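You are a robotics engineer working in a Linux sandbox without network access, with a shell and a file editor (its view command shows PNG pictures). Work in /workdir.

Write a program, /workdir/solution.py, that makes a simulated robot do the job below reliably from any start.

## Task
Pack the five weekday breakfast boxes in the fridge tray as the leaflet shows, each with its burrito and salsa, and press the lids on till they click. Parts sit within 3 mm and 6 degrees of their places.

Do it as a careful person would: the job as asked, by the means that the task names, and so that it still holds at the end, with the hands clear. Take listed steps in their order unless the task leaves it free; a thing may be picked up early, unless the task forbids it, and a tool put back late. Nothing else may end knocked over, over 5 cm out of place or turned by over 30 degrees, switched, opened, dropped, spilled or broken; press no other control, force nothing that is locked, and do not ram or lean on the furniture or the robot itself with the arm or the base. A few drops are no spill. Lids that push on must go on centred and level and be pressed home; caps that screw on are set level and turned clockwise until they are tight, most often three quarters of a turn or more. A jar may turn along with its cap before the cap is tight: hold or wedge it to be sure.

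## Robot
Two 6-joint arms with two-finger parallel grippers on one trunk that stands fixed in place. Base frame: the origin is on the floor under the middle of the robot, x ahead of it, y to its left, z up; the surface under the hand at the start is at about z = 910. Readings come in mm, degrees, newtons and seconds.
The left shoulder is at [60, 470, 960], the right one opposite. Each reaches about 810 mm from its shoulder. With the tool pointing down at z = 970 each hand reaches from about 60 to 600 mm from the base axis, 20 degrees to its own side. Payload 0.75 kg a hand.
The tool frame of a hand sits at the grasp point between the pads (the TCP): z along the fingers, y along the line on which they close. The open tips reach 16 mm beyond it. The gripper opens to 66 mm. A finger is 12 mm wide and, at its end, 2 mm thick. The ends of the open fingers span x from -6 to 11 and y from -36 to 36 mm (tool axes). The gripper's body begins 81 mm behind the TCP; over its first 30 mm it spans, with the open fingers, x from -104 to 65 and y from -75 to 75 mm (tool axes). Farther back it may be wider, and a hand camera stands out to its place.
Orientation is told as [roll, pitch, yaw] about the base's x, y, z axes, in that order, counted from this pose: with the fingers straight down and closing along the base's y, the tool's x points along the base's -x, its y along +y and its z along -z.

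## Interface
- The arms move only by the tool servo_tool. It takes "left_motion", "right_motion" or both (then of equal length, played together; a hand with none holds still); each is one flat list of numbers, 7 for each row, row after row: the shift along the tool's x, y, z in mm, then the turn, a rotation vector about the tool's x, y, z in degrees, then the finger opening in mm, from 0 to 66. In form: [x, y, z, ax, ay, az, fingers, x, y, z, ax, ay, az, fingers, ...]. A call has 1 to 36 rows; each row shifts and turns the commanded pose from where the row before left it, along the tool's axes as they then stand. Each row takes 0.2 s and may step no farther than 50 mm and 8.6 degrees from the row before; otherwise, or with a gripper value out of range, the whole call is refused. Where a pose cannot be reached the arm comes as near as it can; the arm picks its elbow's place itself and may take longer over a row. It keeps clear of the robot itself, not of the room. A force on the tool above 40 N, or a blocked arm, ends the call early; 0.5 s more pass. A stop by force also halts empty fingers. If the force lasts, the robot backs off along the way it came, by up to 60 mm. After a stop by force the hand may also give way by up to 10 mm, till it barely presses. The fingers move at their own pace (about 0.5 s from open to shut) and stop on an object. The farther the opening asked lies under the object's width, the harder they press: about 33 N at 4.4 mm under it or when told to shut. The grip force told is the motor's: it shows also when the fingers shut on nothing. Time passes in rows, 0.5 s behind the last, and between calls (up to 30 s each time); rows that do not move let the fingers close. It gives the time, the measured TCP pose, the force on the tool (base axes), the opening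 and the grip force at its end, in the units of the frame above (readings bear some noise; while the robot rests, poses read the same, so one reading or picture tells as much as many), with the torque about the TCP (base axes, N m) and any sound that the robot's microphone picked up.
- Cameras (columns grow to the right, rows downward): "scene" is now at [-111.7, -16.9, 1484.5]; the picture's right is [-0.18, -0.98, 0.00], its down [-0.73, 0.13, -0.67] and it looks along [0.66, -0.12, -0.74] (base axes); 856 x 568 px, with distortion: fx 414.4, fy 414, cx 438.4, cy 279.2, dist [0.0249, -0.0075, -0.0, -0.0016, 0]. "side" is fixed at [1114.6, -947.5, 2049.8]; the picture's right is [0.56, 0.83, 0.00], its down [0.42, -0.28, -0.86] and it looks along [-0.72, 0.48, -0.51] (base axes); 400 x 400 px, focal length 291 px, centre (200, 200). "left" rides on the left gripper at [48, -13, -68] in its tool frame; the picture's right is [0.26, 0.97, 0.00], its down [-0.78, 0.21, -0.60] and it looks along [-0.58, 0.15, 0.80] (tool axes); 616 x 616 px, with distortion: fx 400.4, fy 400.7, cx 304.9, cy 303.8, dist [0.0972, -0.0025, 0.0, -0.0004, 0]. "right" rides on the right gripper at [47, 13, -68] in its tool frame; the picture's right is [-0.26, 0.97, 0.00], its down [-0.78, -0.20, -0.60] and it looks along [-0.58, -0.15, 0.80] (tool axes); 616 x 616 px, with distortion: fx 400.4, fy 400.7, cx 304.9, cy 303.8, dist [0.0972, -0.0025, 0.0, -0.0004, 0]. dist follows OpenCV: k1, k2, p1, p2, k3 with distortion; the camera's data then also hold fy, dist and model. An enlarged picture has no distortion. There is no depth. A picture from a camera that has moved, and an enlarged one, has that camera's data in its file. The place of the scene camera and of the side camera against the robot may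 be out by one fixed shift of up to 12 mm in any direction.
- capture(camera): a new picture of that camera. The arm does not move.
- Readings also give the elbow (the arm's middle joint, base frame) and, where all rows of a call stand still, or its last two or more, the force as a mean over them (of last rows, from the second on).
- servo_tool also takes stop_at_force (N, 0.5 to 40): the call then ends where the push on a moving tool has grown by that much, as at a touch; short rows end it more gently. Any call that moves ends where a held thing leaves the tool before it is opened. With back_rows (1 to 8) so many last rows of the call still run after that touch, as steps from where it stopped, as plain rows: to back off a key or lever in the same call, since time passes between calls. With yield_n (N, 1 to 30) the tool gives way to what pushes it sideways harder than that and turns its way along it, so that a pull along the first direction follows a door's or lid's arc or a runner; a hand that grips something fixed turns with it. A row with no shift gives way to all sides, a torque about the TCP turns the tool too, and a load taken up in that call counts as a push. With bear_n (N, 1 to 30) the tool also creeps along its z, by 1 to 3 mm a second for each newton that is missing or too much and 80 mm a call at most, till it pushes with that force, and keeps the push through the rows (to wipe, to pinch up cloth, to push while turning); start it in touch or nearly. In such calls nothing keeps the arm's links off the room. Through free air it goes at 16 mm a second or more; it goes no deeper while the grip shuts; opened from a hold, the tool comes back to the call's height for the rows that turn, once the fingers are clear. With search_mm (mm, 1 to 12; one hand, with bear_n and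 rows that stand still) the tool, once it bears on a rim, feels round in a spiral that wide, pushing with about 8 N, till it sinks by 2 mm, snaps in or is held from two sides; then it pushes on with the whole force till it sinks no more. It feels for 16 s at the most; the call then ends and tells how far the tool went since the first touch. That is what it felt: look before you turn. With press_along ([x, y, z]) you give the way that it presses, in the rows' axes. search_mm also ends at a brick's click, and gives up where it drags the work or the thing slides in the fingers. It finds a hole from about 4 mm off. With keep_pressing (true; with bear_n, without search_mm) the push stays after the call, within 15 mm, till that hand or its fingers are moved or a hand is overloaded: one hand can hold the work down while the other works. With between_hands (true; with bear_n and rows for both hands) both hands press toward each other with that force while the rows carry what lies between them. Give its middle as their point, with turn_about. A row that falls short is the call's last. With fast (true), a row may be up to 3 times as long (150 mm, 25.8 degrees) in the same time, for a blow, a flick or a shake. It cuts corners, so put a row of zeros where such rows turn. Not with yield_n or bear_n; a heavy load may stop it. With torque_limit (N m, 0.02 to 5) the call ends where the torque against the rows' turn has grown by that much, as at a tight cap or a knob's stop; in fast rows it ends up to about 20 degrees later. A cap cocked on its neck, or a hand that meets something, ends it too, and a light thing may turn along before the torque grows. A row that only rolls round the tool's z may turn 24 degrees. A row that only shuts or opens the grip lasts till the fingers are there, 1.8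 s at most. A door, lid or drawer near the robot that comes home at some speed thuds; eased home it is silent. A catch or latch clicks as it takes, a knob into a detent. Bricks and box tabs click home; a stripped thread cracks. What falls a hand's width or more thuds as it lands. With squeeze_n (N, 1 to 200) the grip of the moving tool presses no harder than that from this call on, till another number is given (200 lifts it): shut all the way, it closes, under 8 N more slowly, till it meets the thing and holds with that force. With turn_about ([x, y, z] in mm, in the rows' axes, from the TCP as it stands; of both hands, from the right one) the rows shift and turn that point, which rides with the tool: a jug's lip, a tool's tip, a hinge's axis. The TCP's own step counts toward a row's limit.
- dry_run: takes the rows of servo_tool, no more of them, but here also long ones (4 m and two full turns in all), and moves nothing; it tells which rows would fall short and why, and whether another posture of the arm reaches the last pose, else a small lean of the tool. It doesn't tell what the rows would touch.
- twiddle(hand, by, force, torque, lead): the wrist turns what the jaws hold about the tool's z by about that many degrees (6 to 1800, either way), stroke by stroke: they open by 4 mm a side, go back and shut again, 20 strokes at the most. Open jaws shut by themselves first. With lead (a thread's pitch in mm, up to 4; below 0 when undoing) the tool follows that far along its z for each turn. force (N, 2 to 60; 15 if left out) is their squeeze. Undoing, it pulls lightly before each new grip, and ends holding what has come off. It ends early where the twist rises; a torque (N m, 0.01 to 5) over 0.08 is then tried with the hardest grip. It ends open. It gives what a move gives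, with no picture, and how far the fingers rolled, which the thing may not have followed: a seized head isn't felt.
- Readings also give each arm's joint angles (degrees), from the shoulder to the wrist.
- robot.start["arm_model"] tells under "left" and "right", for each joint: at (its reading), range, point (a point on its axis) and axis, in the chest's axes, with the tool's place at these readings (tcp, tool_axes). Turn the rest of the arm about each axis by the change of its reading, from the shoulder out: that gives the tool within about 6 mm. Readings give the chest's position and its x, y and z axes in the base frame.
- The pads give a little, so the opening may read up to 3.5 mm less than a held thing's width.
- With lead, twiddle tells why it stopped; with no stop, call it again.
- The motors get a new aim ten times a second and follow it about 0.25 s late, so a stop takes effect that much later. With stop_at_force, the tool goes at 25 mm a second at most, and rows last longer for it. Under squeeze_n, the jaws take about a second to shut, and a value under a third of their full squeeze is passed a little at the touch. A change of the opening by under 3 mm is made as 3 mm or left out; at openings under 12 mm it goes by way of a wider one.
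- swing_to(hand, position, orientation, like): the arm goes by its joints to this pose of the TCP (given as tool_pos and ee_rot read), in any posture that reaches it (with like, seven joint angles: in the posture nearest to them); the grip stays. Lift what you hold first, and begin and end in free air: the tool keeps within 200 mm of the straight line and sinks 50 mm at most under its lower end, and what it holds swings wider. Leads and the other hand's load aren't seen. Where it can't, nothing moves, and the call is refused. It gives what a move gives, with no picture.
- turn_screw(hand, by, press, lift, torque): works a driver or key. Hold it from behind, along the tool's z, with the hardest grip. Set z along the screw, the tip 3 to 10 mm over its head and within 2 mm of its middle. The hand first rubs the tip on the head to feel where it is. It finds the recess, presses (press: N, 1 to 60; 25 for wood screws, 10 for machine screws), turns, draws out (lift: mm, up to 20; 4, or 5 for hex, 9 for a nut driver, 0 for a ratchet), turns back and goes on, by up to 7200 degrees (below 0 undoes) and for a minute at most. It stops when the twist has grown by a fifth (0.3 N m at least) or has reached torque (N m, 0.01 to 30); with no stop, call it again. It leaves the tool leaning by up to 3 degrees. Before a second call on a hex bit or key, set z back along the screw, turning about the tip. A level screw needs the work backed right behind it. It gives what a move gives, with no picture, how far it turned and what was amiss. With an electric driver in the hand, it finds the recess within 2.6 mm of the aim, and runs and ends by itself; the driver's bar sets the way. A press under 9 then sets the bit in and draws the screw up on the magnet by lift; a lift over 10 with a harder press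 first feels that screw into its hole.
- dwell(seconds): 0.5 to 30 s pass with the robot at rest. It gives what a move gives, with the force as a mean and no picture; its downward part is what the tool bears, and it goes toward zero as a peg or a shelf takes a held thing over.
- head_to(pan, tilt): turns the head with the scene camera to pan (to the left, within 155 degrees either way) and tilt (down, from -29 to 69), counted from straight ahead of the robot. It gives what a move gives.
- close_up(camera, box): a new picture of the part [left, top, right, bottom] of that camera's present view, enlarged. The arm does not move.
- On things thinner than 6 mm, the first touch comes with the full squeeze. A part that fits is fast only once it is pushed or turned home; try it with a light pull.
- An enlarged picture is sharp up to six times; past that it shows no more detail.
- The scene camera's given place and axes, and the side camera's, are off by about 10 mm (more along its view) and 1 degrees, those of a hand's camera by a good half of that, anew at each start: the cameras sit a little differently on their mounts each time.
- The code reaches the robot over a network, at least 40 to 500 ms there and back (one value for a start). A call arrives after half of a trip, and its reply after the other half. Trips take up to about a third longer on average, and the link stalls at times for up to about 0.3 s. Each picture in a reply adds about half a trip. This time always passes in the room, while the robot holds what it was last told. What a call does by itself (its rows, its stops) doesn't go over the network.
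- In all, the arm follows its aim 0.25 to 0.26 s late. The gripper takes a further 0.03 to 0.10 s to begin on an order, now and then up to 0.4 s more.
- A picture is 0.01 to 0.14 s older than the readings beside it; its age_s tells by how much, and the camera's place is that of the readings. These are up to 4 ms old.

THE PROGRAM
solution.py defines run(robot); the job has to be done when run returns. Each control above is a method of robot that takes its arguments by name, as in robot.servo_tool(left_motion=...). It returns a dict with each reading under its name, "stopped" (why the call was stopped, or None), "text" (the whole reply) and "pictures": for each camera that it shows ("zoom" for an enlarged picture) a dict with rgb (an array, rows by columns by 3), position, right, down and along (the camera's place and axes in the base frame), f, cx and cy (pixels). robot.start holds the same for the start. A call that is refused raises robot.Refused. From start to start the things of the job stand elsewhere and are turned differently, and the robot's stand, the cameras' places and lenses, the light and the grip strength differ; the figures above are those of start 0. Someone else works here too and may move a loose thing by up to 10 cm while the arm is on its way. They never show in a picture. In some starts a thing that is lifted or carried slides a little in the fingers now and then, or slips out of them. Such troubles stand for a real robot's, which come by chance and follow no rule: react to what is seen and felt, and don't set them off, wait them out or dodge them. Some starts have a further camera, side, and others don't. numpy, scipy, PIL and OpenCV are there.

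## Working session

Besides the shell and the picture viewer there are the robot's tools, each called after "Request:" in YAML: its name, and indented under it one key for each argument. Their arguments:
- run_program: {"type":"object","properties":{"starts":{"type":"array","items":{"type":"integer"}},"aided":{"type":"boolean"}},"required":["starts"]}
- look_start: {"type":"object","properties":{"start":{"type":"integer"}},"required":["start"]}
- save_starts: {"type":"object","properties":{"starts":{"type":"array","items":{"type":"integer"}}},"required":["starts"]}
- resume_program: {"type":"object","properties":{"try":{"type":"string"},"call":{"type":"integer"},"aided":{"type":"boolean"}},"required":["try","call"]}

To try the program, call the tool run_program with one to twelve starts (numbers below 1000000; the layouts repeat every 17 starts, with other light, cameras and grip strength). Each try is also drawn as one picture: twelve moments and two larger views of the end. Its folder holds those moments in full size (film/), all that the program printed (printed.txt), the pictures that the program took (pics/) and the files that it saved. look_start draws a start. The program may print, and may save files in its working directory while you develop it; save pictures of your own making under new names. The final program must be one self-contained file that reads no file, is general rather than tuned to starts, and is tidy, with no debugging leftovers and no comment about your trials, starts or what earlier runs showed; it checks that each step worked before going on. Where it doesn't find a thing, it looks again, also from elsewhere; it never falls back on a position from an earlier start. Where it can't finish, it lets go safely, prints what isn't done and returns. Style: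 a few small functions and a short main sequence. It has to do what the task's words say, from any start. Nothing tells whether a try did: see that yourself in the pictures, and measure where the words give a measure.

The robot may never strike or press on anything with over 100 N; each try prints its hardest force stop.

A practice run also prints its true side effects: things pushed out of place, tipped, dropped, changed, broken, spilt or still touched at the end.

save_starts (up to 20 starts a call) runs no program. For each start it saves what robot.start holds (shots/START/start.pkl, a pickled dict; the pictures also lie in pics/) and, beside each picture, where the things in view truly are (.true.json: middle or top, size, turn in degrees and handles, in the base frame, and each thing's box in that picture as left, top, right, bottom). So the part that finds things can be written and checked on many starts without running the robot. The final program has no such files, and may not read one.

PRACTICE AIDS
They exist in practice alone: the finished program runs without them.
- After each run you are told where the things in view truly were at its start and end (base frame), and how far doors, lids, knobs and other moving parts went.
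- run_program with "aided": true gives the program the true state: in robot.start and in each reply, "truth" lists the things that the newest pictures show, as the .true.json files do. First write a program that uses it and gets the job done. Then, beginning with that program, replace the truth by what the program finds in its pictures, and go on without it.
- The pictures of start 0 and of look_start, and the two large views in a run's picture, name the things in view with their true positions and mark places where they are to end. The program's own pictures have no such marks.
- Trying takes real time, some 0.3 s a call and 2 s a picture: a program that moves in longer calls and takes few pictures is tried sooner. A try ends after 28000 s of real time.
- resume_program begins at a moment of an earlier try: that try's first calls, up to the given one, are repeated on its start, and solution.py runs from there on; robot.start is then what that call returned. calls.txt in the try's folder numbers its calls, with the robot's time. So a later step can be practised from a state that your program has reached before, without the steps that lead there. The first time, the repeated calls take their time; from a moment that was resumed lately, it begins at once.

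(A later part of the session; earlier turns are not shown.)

```bash
cd /workdir; cat p/c_view.py p/d_world.py
```

```text
# ---------------------------------------------------------------- measuring in a picture

def sample(image, uv, method=cv2.INTER_LINEAR):
    uv = uv.astype(np.float32)
    return cv2.remap(image, uv[..., 0], uv[..., 1], method)


class View:
    """A picture from a hand camera, with the arm's readings beside it."""

    def __init__(self, lens, reply, hand):
        self.lens, self.hand, self.q, self.opening = lens, hand, joints(reply, hand), reply[hand + '_opening']
        self.rgb = cv2.GaussianBlur(lens['rgb'].astype(np.float32), (0, 0), 0.7)
        self.free = np.pad(np.ones(np.subtract(self.rgb.shape[:2], 12), np.uint8), 6)
        self.slopes = {}

    def project(self, points):
        """Pixels of points in the camera's frame; those beside or behind it land far outside."""
        lens, (k1, k2, p1, p2, k3) = self.lens, self.lens['dist']
        depth = np.maximum(points[..., 2], norm(points[..., :2], axis=-1) / 3 + 1e-6)
        x, y = points[..., 0] / depth, points[..., 1] / depth
        r = np.minimum(x * x + y * y, 1.5)
        radial = 1 + r * (k1 + r * (k2 + r * k3))
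        return np.stack([lens['f'] * (x * radial + 2 * p1 * x * y + p2 * (r + 2 * x * x)) + lens['cx'],
                         lens['fy'] * (y * radial + 2 * p2 * x * y + p1 * (r + 2 * y * y)) + lens['cy']], -1)

    def hide(self, mask, points, margin):
        """Clears the convex hull of points in the camera's frame from a mask."""
        hull = cv2.convexHull(self.project(points).round().astype(np.int32))
        cv2.fillConvexPoly(mask, hull, 0)
        cv2.polylines(mask, [hull], True, 0, 2 * margin + 1)

    def hide_fingers(self, tool):
        blade = [(7.4, -.2, 16.2), (-2.3, -.2, 16.2), (7.4, 2.3, 16.2), (18, 24, -35), (-22.5, 5.5, -40),
                 (-36, 7, -70), (-20, 30, -60)]
        root = [(x, y, z) for x, z in ((15, -27), (18, -60), (-20, -60)) for y in (8, 50)]
        for corners, s in product((blade, root), (1, -1)):
            self.hide(self.free, apply(tool, np.add(corners, [0, self.opening / 2, 0]) * [1, s, 1]), 7)
        self.slopes = {}

    def slope(self, blur):
        """The colour gradients along columns and rows, relative to the brightness."""
        if blur not in self.slopes:
            weight = cv2.GaussianBlur(self.free.astype(np.float32), (0, 0), blur)[..., None] + 1e-6
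            smooth = cv2.GaussianBlur(self.rgb * self.free[..., None], (0, 0), blur) / weight
            scale = blur / 8 * self.free[..., None] / (smooth.mean(2, keepdims=True) + 15)
            self.slopes[blur] = [cv2.Sobel(smooth, -1, *order) * scale for order in ((1, 0), (0, 1))]
        return self.slopes[blur]

    def trace(self, edges, T):
        """Where edge samples lie in the picture, their outward normals, and how a twist moves them."""
        points = edges[:, :3]
        steps = [edges[:, 3:6] / norm(edges[:, 3:6], axis=1)[:, None], edges[:, 6:9]]
        steps += [0 * points + e for e in np.eye(3)] + [np.radians(np.cross(e, points)) for e in np.eye(3)]
        uv = self.project(apply(T, points))
        moves = (self.project(apply(T, points + 0.01 * np.array(steps))) - uv) / 0.01
        normal = moves[0][:, ::-1] * [1, -1] / (norm(moves[0], axis=1)[:, None] + 1e-9)
        normal *= -np.sign((normal * moves[1]).sum(1))[:, None]
        return uv, normal, moves[2:].transpose(1, 2, 0)

    def shows(self, uv):
        column, row = uv.round().clip(0, len(self.free) - 1).astype(int).T
        return self.free[row, column] > 0

    def contrast(self, uv, normal, hues, reach):
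        """How much each hue falls off outward, at each pixel within reach along the normals."""
        across = uv[:, None] + np.arange(-reach - 1, reach + 2)[:, None] * normal[:, None]
        along = normal[:, None, ::-1] * [1, -1]
        strip = sum(sample(self.rgb, across + k * along) for k in (-5, -3, -1, 1, 3, 5)) / 6
        level = (strip * hues[:, None]).sum(2)
        return (level[:, :-2] - level[:, 2:]) / (strip.mean((1, 2))[:, None] + 15)

    def nearest_edges(self, uv, normal, hues, reach):
        """The shift along each normal to the likeliest edge; NaN where there is none."""
        c = self.contrast(uv, normal, hues, reach)
        left, middle, right = c[:, :-2], c[:, 1:-1], c[:, 2:]
        shifts = np.arange(1 - reach, reach)
        merit = middle * ((middle >= left) & (middle > right) & (middle > .05)) * np.exp(-(shifts / reach) ** 2)
        at = np.arange(len(c)), merit.argmax(1)
        fine = (left[at] - right[at]) / np.minimum(left[at] - 2 * middle[at] + right[at], -1e-6) / 2
        shift = shifts[at[1]] + fine.clip(-.5, .5)
        return np.where((merit[at] > 0) & self.shows(uv + shift[:, None] * normal), shift, np.nan)


def search_edges(view, edges, T, spread):
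    """The twist, drawn from the covariance spread, that lays the edges best on the picture."""
    uv, normal, motion = view.trace(edges, T)
    near = np.flatnonzero((abs(uv - 308) < 340).all(1))
    near = near[::len(near) // 100 + 1]
    best, root = np.zeros(6), np.linalg.cholesky(spread)
    if len(near) == 0:
        return best
    uv, normal, motion, hues = uv[near], normal[near], motion[near], edges[near, 9:]
    pixels = np.median(norm(motion @ root, axis=(1, 2)))
    for blur, scale in ((5, 1.4), (3, .45), (2, .15)):
        if pixels * scale < blur / 2:
            continue
        draws = best + scale * np.random.default_rng(0).normal(size=(3000, 6)) @ root.T
        draws[0] = best
        at = uv + np.einsum('nij,dj->dni', motion, draws, optimize=True)
        fall = -sum(np.einsum('dnc,nc->dn', sample(slope, at, cv2.INTER_NEAREST), hues * normal[:, [i]])
                    for i, slope in enumerate(view.slope(blur)))
        score = fall.clip(0, .12).mean(1) - 3e-4 * (np.linalg.solve(root, draws.T) ** 2).sum(0)
        best = draws[score.argmax()]
    return best


class Fit:
    """A pose fitted to a picture: T in the camera's frame, and how well the picture supports it."""

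    def __init__(self, view, model, T, spread, grain):
        """model(T) gives the edges seen at a pose, which are soft by grain mm; spread is the covariance about T."""
        prior, stiffness = T, np.pad(inv(spread), (0, 1)) + np.diag([0] * 6 + [4])
        self.T, self.seen, self.match, self.strain = T @ twist(search_edges(view, model(T), T, spread)), 0, 0, 0
        for reach in (8, 5, 4):
            edges = model(self.T)
            uv, normal, motion = view.trace(edges, self.T)
            keep = view.shows(uv)
            self.seen = keep.sum()
            if self.seen < 10:
                self.match = 0
                return
            pixels = np.maximum(grain * view.lens['f'] / apply(self.T, edges[keep, :3])[:, 2:], 1)
            shift = view.nearest_edges(uv[keep], normal[keep] * pixels, edges[keep, 9:], reach)
            found, shift = np.isfinite(shift), np.nan_to_num(shift)
            # The last column lets all edges swell or shrink a little, as blur makes them do.
            A = np.c_[np.einsum('ni,nij->nj', normal[keep] / pixels, motion[keep]), np.ones(self.seen)]
            offset, step = np.r_[untwist(inv(prior) @ self.T), 0], np.zeros(7)
            for scale in (reach / 2, reach / 4, reach / 4, reach / 5):
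                weight = 2 * found / (1 + ((shift - A @ step) / scale) ** 2) ** 2
                step = np.linalg.solve(A.T * weight @ A + stiffness, A.T * weight @ shift - stiffness @ offset)
            self.T = self.T @ twist(step[:6])
        residual, self.strain = shift - A @ step, offset @ stiffness @ offset
        self.edges, self.good = edges[keep], found & (abs(residual) < 1.5)
        self.match, self.share = self.good.mean(), self.seen / len(edges)
        ends = self.good[abs(self.edges[:, 6]) == 1]
        if len(ends) >= 8 and ends.mean() < .3:     # long sides alone also fit a part that has slid along them
            self.match = min(self.match, .35)
        H = A.T * weight @ A
        self.information = H[:6, :6] - np.outer(H[:6, 6], H[6, :6]) / (H[6, 6] + 4)
        self.pull = A[:, :6].T * weight @ residual


# ---------------------------------------------------------------- what is known of arms and parts

MOUNT = {hand: pose([47.5, -12.6 * s, -67.9], Rotation.from_matrix(
    [[.2558 * s, -.776, -.5766], [.9667, .2053 * s, .1527 * s], [0, -.5965, .8026]]).as_matrix())
    for hand, s in SIDE.items()}
# An arm's errors, as standard deviations: of its joint readings, of its shoulder's place, of its
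# camera's mount, and a passing error of its tool.
ARM_DOUBT = np.array([[1, .4, .5, 3, 2, 2], [4, 3, 1.5, .25, .25, .01], [4, 4, 4, .4, .4, .4],
                      [.5, .5, .5, .12, .12, .12]])
MODEL_DOUBT = np.array([.2, .2, .5, .25, .25, .1])
GRAIN = {'burrito': .7}       # the edge of its tape is soft


def resting(shift, yaw):
    """The doubt about a part that stands on something."""
    return np.array([shift, shift, .3, .2, .2, yaw])


class Part:
    def __init__(self, kind, hue, index):
        self.kind, self.hue, self.index = kind, hue, index
        self.base = None      # its pose when last set: in the room, or in the tool of the hand that holds it
        self.hand = None
        self.last = None      # where it was when it went astray
        self.day = None       # the day whose place it fills
        self.clicked = False
        self.tries = 0        # how often it was set in its place, dragged or sought in vain
        self.failed = []      # the grasps that came to nothing since it was last carried

    def __str__(self):
        return f'{self.hue} {self.kind}'


class World:
    """A Kalman filter over the errors of both arms and the poses of all parts."""

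    def __init__(self):
        names = [('tray', 'grey')] + [(kind, hue) for kind, hues in LEAFLET.items() for hue in hues]
        self.parts = [Part(kind, hue, 48 + 6 * i + np.arange(6)) for i, (kind, hue) in enumerate(names)]
        self.tray = self.parts[0]
        self.arm = dict(zip(SIDE, np.arange(48).reshape(2, 4, 6)))
        self.x = np.zeros(48 + 6 * len(names))
        self.P = np.diag(np.r_[ARM_DOUBT.flat, ARM_DOUBT.flat, np.ones(6 * len(names))] ** 2)
        self.last_q = {hand: np.zeros(6) for hand in SIDE}
        self.leaflet = (-260, 260)
        self.clicks = 0

    def known(self):
        return [part for part in self.parts if part.base is not None]

    def standing(self):
        return [part for part in self.known() if part.hand is None]

    def filled(self, kind, day):
        return next((part for part in self.parts if (part.kind, part.day) == (kind, day)), None)

    def put(self, part, T, doubt, hand=None):
        part.base, part.hand = T, hand
        self.x[part.index] = self.P[part.index] = self.P[:, part.index] = 0
        self.loosen(part, doubt)

    def lose(self, part, near):
        part.last = pose([*near[:2, 3].clip((320, -500), (800, 500)), TABLE])
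        part.base = part.hand = part.day = None

    def loosen(self, part, doubt):
        """Allows for a move of the part: doubt is per level axis, or a root of the covariance."""
        if np.ndim(doubt) == 1:
            doubt = np.kron(np.eye(2), self.pose(part)[:3, :3].T @ turn(2, heading(self.pose(part)))) * doubt
        self.P[np.ix_(part.index, part.index)] += doubt @ doubt.T

    def pose(self, part):
        if part is None or part.base is None:
            raise Trouble('a part has gone astray')
        return part.base @ twist(self.x[part.index])

    def errors(self, hand):
        offsets, foot, _, passing = self.x[self.arm[hand]]
        return offsets, pose(shoulder(hand)) @ twist(foot) @ pose(-shoulder(hand)), twist(passing)

    def tool(self, hand, q):
        """Where the tool truly is when the joints read q."""
        offsets, foot, passing = self.errors(hand)
        return foot @ forward(hand, q + offsets) @ passing

    def aim(self, hand, T):
        """What the joints read when the tool truly is at T."""
        offsets, foot, passing = self.errors(hand)
        return wrap(inverse(hand, inv(foot) @ T @ inv(passing)) - offsets)

    def wrist(self, hand, T):
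        return wrist(hand, inv(self.errors(hand)[1]) @ T)

    def mount(self, hand):
        return MOUNT[hand] @ twist(self.x[self.arm[hand][2]])

    def camera(self, view):
        return self.tool(view.hand, view.q) @ self.mount(view.hand)

    def relative(self, view, part):
        """The pose of a part (None: the tool) in the camera's frame."""
        if part is None:
            return inv(self.mount(view.hand))
        return inv(self.mount(view.hand) if part.hand else self.camera(view)) @ self.pose(part)

    def jacobian(self, view, part):
        back, J = inv(self.relative(view, part)), np.zeros((6, len(self.x)))
        for i in np.r_[self.arm[view.hand].flat, part.index if part else []].astype(int):
            self.x[i] += 1e-3
            D = back @ self.relative(view, part) * 1e3
            self.x[i] -= 1e-3
            J[:, i] = *D[:3, 3], *np.degrees([D[2, 1], D[0, 2], D[1, 0]])
        return J

    def arrive(self, view):
        """Lets the tool's passing error fade with the way that the arm has come."""
        passing = self.arm[view.hand][3]
        keep = np.exp(-norm(view.q - self.last_q[view.hand]) / 40)
        self.x[passing] *= keep
        self.P[passing] *= keep
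        self.P[:, passing] *= keep
        self.P[passing, passing] += (1 - keep ** 2) * ARM_DOUBT[3] ** 2
        self.last_q[view.hand] = view.q

    def unhidden(self, view, part, edges, T):
        """Leaves out the edges that other parts hide."""
        points, keep = apply(T, edges[:, :3]), np.ones(len(edges), bool)
        if part.kind == 'box' and part.hand is None and self.pose(part)[2, 3] > TABLE + 3:
            keep = edges[:, 2] > 0
        for other in self.known():
            if other in (part, self.tray) or other.hand not in (None, view.hand):
                continue
            back = inv(self.relative(view, other))
            eye, ends = back[:3, 3], apply(back, points)
            high = np.add(SIZE[other.kind], [1, 1, 0])
            bounds = (np.array([high * [-1, -1, 0], high])[:, None] - eye) / (ends - eye + 1e-9)
            enter, leave = bounds.min(0).max(1), bounds.max(0).min(1)
            through_top = (abs(eye + enter[:, None] * (ends - eye))[:, :2] < high[:2] - 3).all(1)
            keep &= (enter > leave) | (enter > 1) | (leave < 0) | (other.kind == 'box') & through_top & (leave > 1)
        return edges[keep]

    def spread(self, view, part):
        """The covariance of the part's pose as this camera sees it."""
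        J = self.jacobian(view, part)
        return J @ self.P @ J.T

    def edges(self, view, part, T):
        """The edges that this camera would see of a part (None: the fingers) at the pose T in its frame."""
        if part is None:
            return finger_edges(view.opening)
        eye, here = inv(T)[:3, 3], self.camera(view) @ T
        tipped = part.kind == 'cup' and not part.hand and here[2, 2] < .9
        edges = tipped_edges(part.hue, eye) if tipped else part_edges(part.kind, part.hue, eye)
        if part.kind == 'lid' and part.hand:                  # it gives in the grip
            edges[:, 1] *= min(view.opening / 57.2, 1)
        elif part.kind == 'lid' and here[2, 3] > TABLE + 10:  # it brightens what is on the tray
            eye, *points = apply(inv(self.pose(self.tray)) @ here, np.vstack([eye, edges[:, :3]]))
            behind = eye + (points - eye) * (eye[2] - 20) / (eye - points)[:, 2:]
            edges[distance('tray', behind * [1, 1, 0]) < 0, 9:] = HUES['milky']
        return self.unhidden(view, part, edges, T)

    def fit(self, view, part):
        spread = self.spread(view, part) + np.diag(MODEL_DOUBT ** 2)
        return Fit(view, lambda T: self.edges(view, part, T), self.relative(view, part), spread,
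                   GRAIN.get(part and part.kind, 0))

    def absorb(self, view, part, fit):
        soften = inv(np.eye(6) + fit.information * MODEL_DOUBT ** 2)
        information, start = soften @ fit.information, self.x.copy()
        for _ in range(2):
            J = self.jacobian(view, part)
            surprise = untwist(inv(self.relative(view, part)) @ fit.T) + J @ (self.x - start)
            gain = self.P @ J.T @ inv(np.eye(6) + information @ J @ self.P @ J.T)
            self.x = start + gain @ (information @ surprise + soften @ fit.pull)
        self.P = self.P - gain @ information @ J @ self.P
        self.P = (self.P + self.P.T) / 2
```

```bash
cd /workdir; cat p/e_find.py
```

```text
# ---------------------------------------------------------------- finding parts

HUE_RANGE = {'red': (-12, 13), 'orange': (14, 34), 'yellow': (37, 62), 'green': (80, 150), 'blue': (211, 232)}
# The coloured patch of each kind: half length, half width and the height at which to look for it.
PATCH = {'tray': (10.6, 29, 15), 'box': (83, 29, 18), 'burrito': (BAND, 21, 33), 'cup': (18, 18, 38),
         'lid': (86, 32, 14)}
LEANING = {'box': (4, 4), 'burrito': (1, 6), 'cup': (1, 1), 'lid': (3, 3)}     # roll and pitch on other things
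# How a fallen part comes to lie in or on a box: x, z and pitch in the box's frame.
LODGED = {'burrito': [(25.5, 2.5, 0), (-7, 16, 18), (-22, 17, 18)], 'cup': [(-56.5, 2.5, 0)], 'lid': [(0, 30, 0)]}
# How a cup comes to lie on the counter, on other things or between two boxes: height, tilt and yaws.
TIPPED = [(20, 83, range(0, 360, 30)), (50, 83, range(0, 360, 30)), (51, 44, (90, -90))]
CELL = 2.0
COUNTER = (255, 870)


def corners(kind):
    length, width, height = SIZE[kind]
    return np.array([(x, y, z) for x in (length, -length) for y in (width, -width) for z in (0, height)])


def colour_map(view, hue):
    angle, saturation, value = cv2.split(cv2.cvtColor(view.rgb, cv2.COLOR_RGB2HSV))
    if hue == 'clear':
        blueness = 8 * (view.rgb[..., 2] - view.rgb[..., 0]) / (view.rgb.mean(2) + 15)
        return np.where(saturation < .35, blueness, np.median(blueness[saturation < .35]))
    if hue == 'milky':
        dimmest = np.log(view.rgb.min(2) + 15)
        return np.minimum(dimmest, np.percentile(dimmest, 70) - .3)
    low, high = HUE_RANGE[hue]
    return ((saturation - .33) / .12).clip(0, 1) * ((angle - low) % 360 < high - low) * (value > 20)


def patches(world, view, kind, hue, mask):
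    """Where a patch of this kind and hue stands out in a plan view of the picture, best first."""
    length, width, height = np.add(PATCH[kind], [0, 0, 45 * (hue == 'milky')])
    camera, n = world.camera(view), 321
    axis = camera[:3, 2]
    centre = camera[:3, 3] + axis * (camera[2, 3] - TABLE - height) / max(-axis[2], .7)
    steps = (np.arange(n) - n // 2) * CELL
    grid = np.stack(np.broadcast_arrays(centre[0] + steps, centre[1] + steps[:, None], TABLE + height), -1)
    uv = view.project(apply(inv(camera), grid))
    seen = sample(mask, uv, cv2.INTER_NEAREST).astype(np.float32)
    plan = np.dstack([sample(colour_map(view, hue), uv) * seen, seen])
    if hue != 'clear' and plan[..., 0].sum() * CELL ** 2 < length * width:
        return []
    best, yaws = np.zeros((n, n), np.float32), np.zeros((n, n))
    for yaw in [0] if kind == 'cup' else range(0, 180, 5):
        M = cv2.getRotationMatrix2D((n // 2, n // 2), yaw, 1)
        turned = cv2.warpAffine(plan, M, (n, n))
        sizes = [tuple(2 * round((half + rim) / CELL) + 1 for half in (length, width)) for rim in (-1, 3, 11)]
        inner, gap, outer = [cv2.boxFilter(turned, -1, size, normalize=False) for size in sizes]
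        ring, share = outer - gap, inner[..., 1] / np.prod(sizes[0])
        score = (inner[..., 0] / (inner[..., 1] + 10) - ring[..., 0] / (ring[..., 1] + 10)) * share ** .5
        score = cv2.warpAffine(score * (share > .5), M, (n, n), flags=cv2.WARP_INVERSE_MAP | cv2.INTER_LINEAR)
        yaws[score > best], best = yaw, np.maximum(score, best)
    found, best = [], best * (grid[..., 0] > COUNTER[0])
    while best.max() > .3 and len(found) < 6:
        at = np.unravel_index(best.argmax(), best.shape)
        found.append(pose([*grid[at][:2], TABLE], turn(2, yaws[at])))
        local = abs(apply(inv(found[-1]), grid))
        best[(local[..., 0] < length + 15) & (local[..., 1] < width + 15)] = 0
    return found


def tray_guesses(world, view, mask):
    """Tray poses from pairs of day labels."""
    labels = [(day, T[:3, 3]) for day, hue in enumerate(LEAFLET['box'])
              for T in patches(world, view, 'tray', hue, mask)[:2]]
    for first, a in labels:
        for second, b in labels:
            if second > first and abs(norm(a - b) / (second - first) / PITCH - 1) < .1:
                R = turn(2, np.degrees(np.arctan2(*(a - b)[1::-1])) - 90)
                middle = [np.mean(LABELS), (2 - (first + second) / 2) * PITCH, 0]
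                yield pose((a + b) / 2 - R @ middle, R), resting(4, 4)


def foil(view, fit):
    """How much both ends of a supposed burrito look like crinkled foil."""
    x, y = np.meshgrid(np.arange(25, 44, 1.5), np.arange(-13, 14, 1.5))
    scores = []
    for s in (1, -1):
        uv = view.project(apply(fit.T, np.stack([s * x, y, 21 + np.sqrt(21 ** 2 - y * y)], -1)))
        if view.shows(uv.reshape(-1, 2)).mean() > .9:
            rgb = sample(view.rgb, uv)
            grey = rgb.min(2) > .6 * rgb.max(2)
            scores.append((abs(np.diff(np.log(rgb.mean(2) + 15), axis=1)) * grey[:, 1:]).mean())
    return min(scores, default=0)


def saturation(view, fit):
    """How strongly coloured the inside of a supposed lid is: in the main, and in its most coloured parts."""
    uv = view.project(apply(fit.T, hull_points('lid') * [.8, .6, 0] + [0, 0, 14]))
    rgb = sample(view.rgb, uv[None, view.shows(uv)])[0] + 5
    return np.percentile(1 - rgb.min(1) / rgb.max(1), (50, 85))


def merit(view, part, fit):
    """How well a fit shows this part; zero if it does not."""
    if fit.match < .72 or fit.share < (.25 if part.kind == 'tray' else .55):
        return 0
    if part.kind == 'burrito':
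        return fit.match + 5 * foil(view, fit)
    if part.kind == 'lid' and (saturation(view, fit) > (.3, .55)).any():
        return 0
    if part.kind in ('box', 'lid'):
        divider = fit.edges[:, 9:].min(1) > 0
        sides = [fit.good[(fit.edges[:, axis] == s) & ~divider] for axis in (6, 7) for s in (1, -1)]
        shown = [side.mean() for side in sides if len(side) >= 6]
        if len(shown) < 3 or min(shown) < .4 or (part.kind == 'box' and fit.good[divider].sum() < 7):
            return 0
    return fit.good.sum()


def taken(world, part, T, within):
    """Whether another part of this kind stands so near to T."""
    return any(other is not part and other.kind == part.kind and norm((world.pose(other) - T)[:2, 3]) < within
               for other in world.standing())


def adopt(world, view, part, guesses):
    """Takes the best of some guessed poses as the part's, if the picture bears it out and no like part is there."""
    best = (0,)
    for T, doubt in guesses:
        world.put(part, T, doubt)
        fit = world.fit(view, part)
        best = max(best, (merit(view, part, fit) / (1 + fit.strain / 100), T, doubt, fit), key=lambda entry: entry[0])
    part.base = None
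    if best[0]:
        world.put(part, best[1], best[2] + resting(100, 30))
        world.absorb(view, part, best[3])
        if taken(world, part, world.pose(part), 25):
            part.base = None


def slid(world, view, T, start, end):
    """The place T of a patch that was sought at one height, if it truly lies at another."""
    eye = world.camera(view)[:3, 3]
    return pose((eye - T[:3, 3]) * [1, 1, 0] * (end - start) / (eye[2] - TABLE - start)) @ T


def part_guesses(world, view, part, T):
    """Poses for a patch at T, with their doubts: on the counter, or, if it has fallen there, on other things."""
    kind, level = part.kind, PATCH[part.kind][2]
    for height, yaw in product((0, 7, 15, 26, 37, 48), {'box': (0, 180), 'burrito': (0, 90)}.get(kind, (0,))):
        guess = slid(world, view, T, level, level + height) @ pose([0, 0, height], turn(2, yaw))
        tops = [world.pose(other)[2, 3] + SIZE[other.kind][2] - TABLE for other in beneath(world, kind, guess, -2.5)]
        if height == 0:
            yield guess, resting(4, 4)
        elif height < max(tops, default=0) + 5:
            yield guess, np.array([4, 4, 4, *LEANING[kind], 4])
    for height, tilt, yaws in TIPPED if kind == 'cup' and part.last is not None else ():
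        middle = slid(world, view, T, level, height)[:3, 3] + [0, 0, height]
        if bool(beneath(world, kind, pose(middle), 0)) == (height > 30):
            for R in turn(2, np.array(yaws)) @ turn(1, tilt):
                yield pose(middle, R) @ pose([0, 0, -20]), np.array([6, 6, height / 25, 1, 1, 12])


def lodged_guesses(world, view, part):
    """Poses in which a part may have come to rest on the tray, near where it fell."""
    for box, (x, z, pitch) in product(world.standing(), LODGED.get(part.kind, [])):
        T = world.pose(box) @ pose([x, 0, z], turn(1, pitch))
        if box.kind == 'box' and norm((T - part.last)[:2, 3]) < 150 and not taken(world, part, T, 60):
            yield T, np.array([6, 4, 1 + z / 8, 1 + z / 15, 1 + z / 5, 4])
    for T in patches(world, view, 'lid', 'milky', unexplained(world, view, 'lid', 'milky')) if part.kind == 'lid' else ():
        for height in (22, 35, 48) if world.tray in beneath(world, 'lid', T, -10) else ():
            yield slid(world, view, T, 59, height + 14) @ pose([0, 0, height]), np.array([8, 8, 5, 5, 6, 5])


def unexplained(world, view, kind, hue):
    """A mask of the picture without the known things that look like this part."""
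    mask = view.free.copy()
    for other in world.known():
        if other.hand not in (None, view.hand):
            continue
        T = world.relative(view, other)
        if other.hue == hue or other.hand or kind == 'tray' or hue == 'clear' or other.kind == kind == 'lid':
            view.hide(mask, apply(T, corners(other.kind)), 0)
        elif other is world.tray and hue in HUE_RANGE:
            y = (2 - LEAFLET['box'].index(hue)) * PITCH
            view.hide(mask, apply(T, np.array(list(product(LABELS, (y - 29, y + 29), [15])))), 2)
    return mask


def discover(world, view):
    """Looks in a picture for the parts whose place is unknown."""
    if world.tray.base is None:
        adopt(world, view, world.tray, tray_guesses(world, view, unexplained(world, view, 'tray', None)))
    for part in world.parts[1:]:
        if part.base is None and part.last is not None:
            adopt(world, view, part, list(lodged_guesses(world, view, part)))
    for kind, hue in dict.fromkeys((part.kind, part.hue) for part in world.parts[1:] if part.base is None):
        if kind == 'lid' and world.tray.base is None:         # its empty pockets look like lids
            continue
        for T in patches(world, view, kind, hue, unexplained(world, view, kind, hue)):
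            missing = [p for p in world.parts if (p.kind, p.hue) == (kind, hue) and p.base is None]
            if missing:
                adopt(world, view, missing[0], list(part_guesses(world, view, missing[0], T)))


def track(world, view, part, leeway=None):
    """Updates a part from a picture, allowing for a move by leeway; gives the fit, None if too little shows."""
    uv = view.project(apply(world.relative(view, part), corners(part.kind)))
    if (uv.max(0) < 0).any() or (uv.min(0) > 616).any():
        return None
    fit = world.fit(view, part)
    if fit.seen < 20:
        return None
    if fit.match < .8 and leeway is not None:
        before = world.P.copy()
        world.loosen(part, leeway)
        moved = world.fit(view, part)
        if moved.match > max(.78, fit.match + .15) and moved.share > (.15 if part.hand else .4):
            fit = moved
        else:
            world.P = before
    if fit.match > (.75 if part.hand else .6):
        world.absorb(view, part, fit)
    elif fit.match < .4 and fit.share > .6 and leeway is not None and not part.hand:
        world.lose(part, world.pose(part))
    return fit


def observe(world, view):
    """Updates the world from one picture, and gives the fits of the standing parts that it shows."""
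    world.arrive(view)
    if np.trace(world.spread(view, None)[:3, :3]) > .3:
        fit = world.fit(view, None)
        if fit.match > .85:
            world.absorb(view, None, fit)
    view.hide_fingers(world.relative(view, None))
    fits = {part: track(world, view, part, resting(6, 4) if part.day is None and part is not world.tray else None)
            for part in world.standing() if part.day is None or part.kind == 'box'}
    discover(world, view)
    return {part: fit for part, fit in fits.items() if fit and fit.match > .6}
```

```bash
cd /workdir; cat p/f_plan.py
```

```text
# ---------------------------------------------------------------- planning grasps

TIP = np.array([2.5, 0, 16.2])            # the middle between the fingertips, in the tool's frame
REACH = 602.5                             # from the shoulder to the wrist, just short of a straight arm
LOWEST, HIGHEST = np.array([-170, -98, 10, -168, 14, -172]), np.array([170, 64, 165, 168, 121, 172])
OPEN = 66.0
UNWIND = {'box': 2.5, 'burrito': 7, 'cup': 7, 'lid': 7}     # the cost of rolling the wrist the long way round
TILTS = (-28, -15, 0, 10, 20, 28, 35, 41, 46, 51, 55)
WIDTH = {'box': 57, 'burrito': 41, 'cup': 42.5, 'lid': 57.5}   # between the fingers
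DROP = {'burrito': 4.5}                   # let go this high: the fingers don't fit between it and its box
SEAT = {'box': (0, 0, 0), 'burrito': (25.5, 0, 2.5), 'cup': (-56.5, 0, 2.5), 'lid': (0, 0, 26.5)}   # in a box
SYMMETRY = {'box': [0], 'burrito': [0, 180], 'cup': range(0, 360, 10), 'lid': [0, 180]}
BODY = np.array([(x, y, z) for x in (-35, 35) for y in range(-75, 76, 25) for z in (-81, -110)]
                + [(x, y, z) for x, z in ((65, -62), (65, -85), (45, -55), (-65, -100), (-83, -97), (-101, -94),
                                          (-110, -117)) for y in (-24, 0, 24)]
                + [(x, y, z) for x in (-38, 38) for y in (-35, 35) for z in (-150, -200, -240)], float)


@cache
def hand_points(opening):
    """Points on the hand, and the clearance that each should keep."""
    fingers = [(x, s * (opening / 2 + y), TIP[2] - d) for d in (0, 3, 6, 9, 12, 16, 20, 25, 32, 42, 56, 75)
               for x in (-2.3 - .36 * d, 7.4 + .2 * d) for y in (.1 * d, 2.3 + .43 * min(d, 50)) for s in (1, -1)]
    points = np.vstack([fingers, BODY])
    return points, np.minimum(.05 * (TIP[2] - points[:, 2]), 5)


def distance(kind, points):
    """How far points in a part's frame lie outside the part."""
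    length, width, height = SIZE[kind]
    x, y, z = np.moveaxis(points, -1, 0)
    side = np.hypot(x, y) - width if kind == 'cup' else np.maximum(abs(x) - length, abs(y) - width)
    if kind != 'box':
        return np.maximum(side + 3.5 * (kind == 'lid') * (z > 10), z - height)
    wall = np.maximum(abs(side + 1 + .09 * (height - z).clip(0)) - 1, z - height)
    divider = np.maximum(np.maximum(abs(x - DIVIDER) - 1.5, z - 28), side)
    return np.minimum(np.minimum(wall, divider), np.maximum(side, z - 3))


def leaflet_span(world):
    """Between which y of the tray's frame the leaflet can stand, given the parts beside it."""
    right, left = -260, 260
    for part in world.standing():
        points = apply(inv(world.pose(world.tray)) @ world.pose(part), hull_points(part.kind))
        for y in points[points[:, 0] > 115, 1]:
            right, left = (right, min(left, y - 8)) if y > 0 else (max(right, y + 8), left)
    return right, left


def room_distance(world, points):
    """How far points keep from the counter, the wall, the upper arms and the leaflet that leans behind the tray."""
    tray = pose([545, 0, TABLE]) if world.tray.base is None else world.pose(world.tray)
    x, y, z = np.moveaxis(apply(inv(tray), points), -1, 0)
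    leaflet = np.maximum(np.maximum((108 + .3 * z - x) * .95, z - 320),
                         np.maximum(y - world.leaflet[1], world.leaflet[0] - y))
    upper_arms = norm(abs(points[..., :2]) - shoulder('left')[:2], axis=-1) - 95
    return np.min([leaflet, z, COUNTER[1] - points[..., 0], upper_arms], 0)


def clearance(world, points, skip=()):
    """The distance of each point from the nearest thing in the room."""
    least = room_distance(world, points)
    for part in world.standing():
        T = world.pose(part)
        near = (points[..., 2] < T[2, 3] + 70) & (abs(points[..., :2] - T[:2, 3]).max(-1) < max(SIZE[part.kind]) + 50)
        if part not in skip and near.any():
            least[near] = np.minimum(least[near], distance(part.kind, apply(inv(T), points[near])))
    return least


def hull_points(kind):
    """Points round the underside of a part."""
    length, width, _ = SIZE[kind]
    return np.array([(x, y, 0) for x in np.linspace(-length, length, 9) for y in (-width, 0, width)])


class Grasp:
    """A way to hold a part: T is the tool's pose in the part's frame."""

    def __init__(self, hand, x, y, lowest, yaw, tilt, width, cost, spin=0, way=None):
        R = attitude(yaw, tilt) @ turn(2, spin)
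        tip = np.array([x, y, lowest + abs(R[2]) @ [4.85, width / 2, 0]])
        self.T = pose(tip - R @ TIP, R)
        droop = 3 * (0 < width < 10) * np.sign(tip @ R[:, 1])      # a box sags from a wall that is pinched
        self.sag = twist(np.r_[tip, droop * np.cross(R[:, 1], [0, 0, 1])]) @ pose(-tip)
        self.hand, self.width, self.way = hand, width, way
        self.opening = min(width + (18 if width < 10 else 14), OPEN)
        self.cost = cost + (8 - tilt / 10 if tilt < 0 else (abs(tilt - 30) / 20) ** 2)


@cache
def grasps(kind):
    pinches = [(x, y * np.sign(yaw), z, yaw, 3, z / 4 + (y < 0)) for x in (-81, DIVIDER, 81) for yaw in (90, -90)
               for y, z in ((0, 20), (10, 20), (0, 23), (0, 26), (-8, 26)) if x != DIVIDER or z == 20]
    pinches += [(x, y, 22, yaw, 3, 7) for x in (-56, 56) for y in (-28, 28) for yaw in (0, 180)]
    spots = {'box': [(x, 0, 18, yaw, WIDTH[kind], (x / 60) ** 2) for x in range(-60, 61, 15) for yaw in (0, 180)] + pinches,
             'burrito': [(x, 0, 25, 0, WIDTH[kind], cost) for x, cost in ((3, 0), (-7, 1.5), (-16, 5))],
             'cup': [(0, 0, 31.5, 0, WIDTH[kind], 0)],
             'lid': [(x, 0, 13, skew, WIDTH[kind], (x / 40) ** 2 + abs(skew))
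                     for x in (-60, -45, -30, 45, 60) for skew in (0, -4, 4)]}[kind]
    options = [Grasp(hand, x, y, z, yaw, tilt, width, cost)
               for hand in SIDE for x, y, z, yaw, width, cost in spots for tilt in TILTS]
    return [grasp for grasp in options if distance(kind, apply(grasp.T, hand_points(grasp.opening)[0])).min() > .9]


@cache
def wedges():
    """Ways to take a burrito out of a box: the fingers wedge in beside it and push it to the middle."""
    options = [Grasp(hand, 3, y, 25.5, 0, tilt, WIDTH['burrito'], abs(y) / 5)
               for hand, y, tilt in product(SIDE, np.arange(-4.5, 5, 1.5), TILTS)]
    for grasp in options:
        grasp.opening = 44
    return options


@cache
def presses():
    """Ways to set the shut fingertips on the middle of a lid, the more upright the better."""
    return [Grasp(hand, 0, 0, SIZE['lid'][2], yaw, tilt, 0, tilt / 20)
            for hand in SIDE for yaw in range(0, 180, 10) for tilt in TILTS if tilt >= 0]


@cache
def rakes():
    """Ways to draw a lid nearer: hooked behind its far edge, or, farther off, pushed at its end by one finger."""
    options = []
    for hand, s in product(SIDE, (1, -1)):
        for tilt, over, skew in product((45, 50, 55, 59, 62), (9, 16), range(-40, 41, 10)):
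            depth = (over - 2.5) * np.tan(np.radians(79 - tilt))
            options.append(Grasp(hand, 58 * s, 28.4 + over, 28 - depth, skew - 90, -tilt, 0,
                                 abs(skew) / 20 - min(depth, 7), way=(0, -90, 0)))
        options += [Grasp(hand, 62 * s, -8, 14, skew - 90, -tilt, OPEN - 3, 8 + abs(skew) / 10, 28 * s, (-50 * s, -42, 0))
                    for tilt in (55, 60, 64) for skew in (-10, 0, 10)]
    return [rake for rake in options if distance('lid', apply(rake.T, hand_points(rake.width + 3)[0])).min() > -1.5]


@cache
def tugs():
    """Ways to draw a box nearer by a wall, with the hand laid lower than a carry allows."""
    walls = [(x, 0, yaw) for x in (-81, 81) for yaw in (90, -90)]
    walls += [(x, y, 90 - np.sign(x) * 90) for x in (-58, 58) for y in (-28, 28)]
    options = [Grasp(hand, x, y, z, yaw + skew, -tilt, 3, z / 4 + abs(skew) / 5, way=turn(2, yaw) @ [75, 0, 2])
               for x, y, yaw in walls for hand, z, tilt, skew in product(SIDE, (23, 26), (45, 52, 58, 63), (0, -12, 12))]
    return [tug for tug in options if distance('box', apply(tug.T, hand_points(tug.opening)[0])).min() > .9]


def strain(world, hand, tools):
    """What it costs an arm to bring its tool to these poses; infinite if it can't."""
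    q = world.aim(hand, tools)
    w = world.wrist(hand, tools)
    spare = REACH - norm(w, axis=-1)
    play = np.minimum(q - LOWEST, HIGHEST - q).min(-1)
    able = (spare > 0) & (play > 0) & (norm(w[..., :2], axis=-1) > 190)
    cost = 16 * np.exp(-abs(spare) / 7) + 3 * np.exp(-abs(spare) / 20) + 2 * np.exp(-abs(play) / 3)
    return np.where(able, cost, np.inf)


class Spot:
    """A place for a part, with the cost of each grasp there. picking: the fingers open wide there."""

    def __init__(self, world, part, T, options, picking):
        self.world, self.part, self.T, self.options, self.picking = world, part, T, options, picking
        self.variants = T @ pose([0, 0, 0], turn(2, np.array(SYMMETRY[part.kind])))
        self.tools = self.variants[:, None] @ np.array([grasp.T if picking else inv(grasp.sag) @ grasp.T for grasp in options])
        slant = abs(self.tools[..., 2, 1] - [grasp.T[2, 1] for grasp in options])    # the fingers come down upright
        self.costs, self.wound, self.checked = np.where(slant < .45, (slant / .12) ** 2, np.inf), 0 * slant, False
        for hand in SIDE:
            own = np.array([grasp.hand == hand for grasp in options])
            lifted = world.aim(hand, raised(self.tools[:, own], 100))
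            liftable = ((LOWEST - 2 < lifted) & (lifted < HIGHEST + 2)).all(-1)
            self.costs[:, own] += np.where(liftable, strain(world, hand, self.tools[:, own]), np.inf)
            self.wound[:, own] = np.sign(lifted[..., 5])

    def check(self):
        """Adds the cost of coming near other things."""
        openings = np.array([grasp.opening if self.picking else grasp.width + 3 for grasp in self.options])
        for opening in set(openings):
            which = np.isfinite(self.costs) & (openings == opening)
            points, margin = hand_points(opening)
            points = apply(raised(self.tools[which], 0 if self.picking else DROP.get(self.part.kind, 0)), points)
            slack = (clearance(self.world, points, [self.part]) - margin).min(1)
            self.costs[which] += np.where(slack > -1, 2 * np.exp(-slack.clip(-1) / 2), np.inf)
        self.checked = True
        return self

    def prices(self):
        """The cost of each variant and grasp, first with the wrist wound one way, then the other."""
        return np.hstack([self.costs + UNWIND[self.part.kind] * (self.wound != way) for way in (1, -1)])

    def tool(self, index):
        return self.tools[self.prices()[:, index].argmin(), index % len(self.options)]


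def beneath(world, kind, T, room):
    """The standing things that, seen from above, come nearer than room to a part at T."""
    points = apply(T, hull_points(kind))
    return [other for other in world.standing()
            if distance(other.kind, apply(inv(world.pose(other)), points) * [1, 1, 0]).min() < room]


def is_free(world, part, T):
    points = apply(T, hull_points(part.kind) + [0, 0, 11])
    allowed = {part, world.tray} if T[2, 3] > TABLE + 1 else {part}
    inside = points[:, 0].min() > COUNTER[0] + 8 and abs(points[:, 1]).max() < 530
    return inside and room_distance(world, points).min() > 10 and allowed.issuperset(beneath(world, part.kind, T, 10))


def stages(world, part):
    """Free places where a part can be set down for a new grasp: on the counter, a box also on the tray."""
    step = {'box': 30, 'burrito': 30, 'cup': 360, 'lid': 15}[part.kind]
    yaws = range(0, 360 if part.kind == 'box' else 180, step)
    side = np.sign(world.pose(part)[1, 3]) if part.hand is None else SIDE[part.hand]
    places = [(x, y) for x in (310, 350, 385) for y in range(-120, 121, 40)]
    places += [(x, side * y) for x in (360, 440, 520, 600) for y in (280, 360, 440)]
    poses = [pose([x, y, TABLE], turn(2, yaw)) for x, y in places for yaw in yaws]
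    if part.kind == 'box':
        poses += [world.pose(world.tray) @ pose([x, y, 15], turn(2, s * yaw))
                  for yaw, rows in ((90, (-40, -10)), (60, (-10,)), (120, (-10,))) for s in (1, -1)
                  for x in rows for y in np.arange(-3, 4) * PITCH / 2 if yaw == 90 or y % PITCH == 0]
    return [T for T in poses if is_free(world, part, T)]


def plan(world, part, goal, legs=4):
    """The cheapest way to the goal in up to so many carries: the index of its first grasp and two spots, or None."""
    boxed = any(other.kind == 'box' and world.pose(part)[2, 3] < world.pose(other)[2, 3] + 12
                for other in beneath(world, part.kind, world.pose(part), -2.5))
    options = wedges() if part.kind == 'burrito' and boxed else grasps(part.kind)
    fees = np.array([grasp.cost + (10, 13, 20, np.inf)[part.failed.count(grasp)] for grasp in options] * 2)
    start = Spot(world, part, world.pose(part), options, True).check()
    end = Spot(world, part, goal, options, False).check()
    held, final = start.prices().min(0) + fees, end.prices().min(0)
    if np.isinf(held.min() + final.min()):
        return None
    direct = held + final
    spots = [Spot(world, part, T, options, True) for T in stages(world, part)] if direct.min() >= 22 else []
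    while True:
        table = np.array([spot.prices().min(0) for spot in spots] + [final + np.inf])
        cost, indices, stops, reached, trail = direct.min(), [direct.argmin()], [], held, []
        for _ in range(legs - 1):
            onward = (reached + table).min(1)[:, None] + table + fees
            trail.append((onward.argmin(0), (reached + table).argmin(1)))
            reached = onward.min(0)
            if (reached + final).min() < cost:
                cost, indices, stops = (reached + final).min(), [(reached + final).argmin()], []
                for left_from, came_by in reversed(trail):
                    stops.insert(0, spots[left_from[indices[0]]])
                    indices.insert(0, came_by[left_from[indices[0]]])
        if all(spot.checked for spot in stops):
            return (indices[0], start, (stops + [end])[0]) if cost < np.inf else None
        for spot in stops:
            if not spot.checked:
                spot.check()


def seats(world, kind, day):
    """Where a part belongs on this day, going by the tray's pocket and by the box that stands in it."""
    pocket = world.pose(world.tray) @ pose([8.3, (2 - day) * PITCH, 6])
    box = pocket if kind == 'box' else world.pose(world.filled('box', day))
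    return [T @ pose(SEAT[kind]) for T in (box if kind == 'lid' else pocket, box)]


def goal_pose(world, kind, day):
    return between(*seats(world, kind, day), .5)
```

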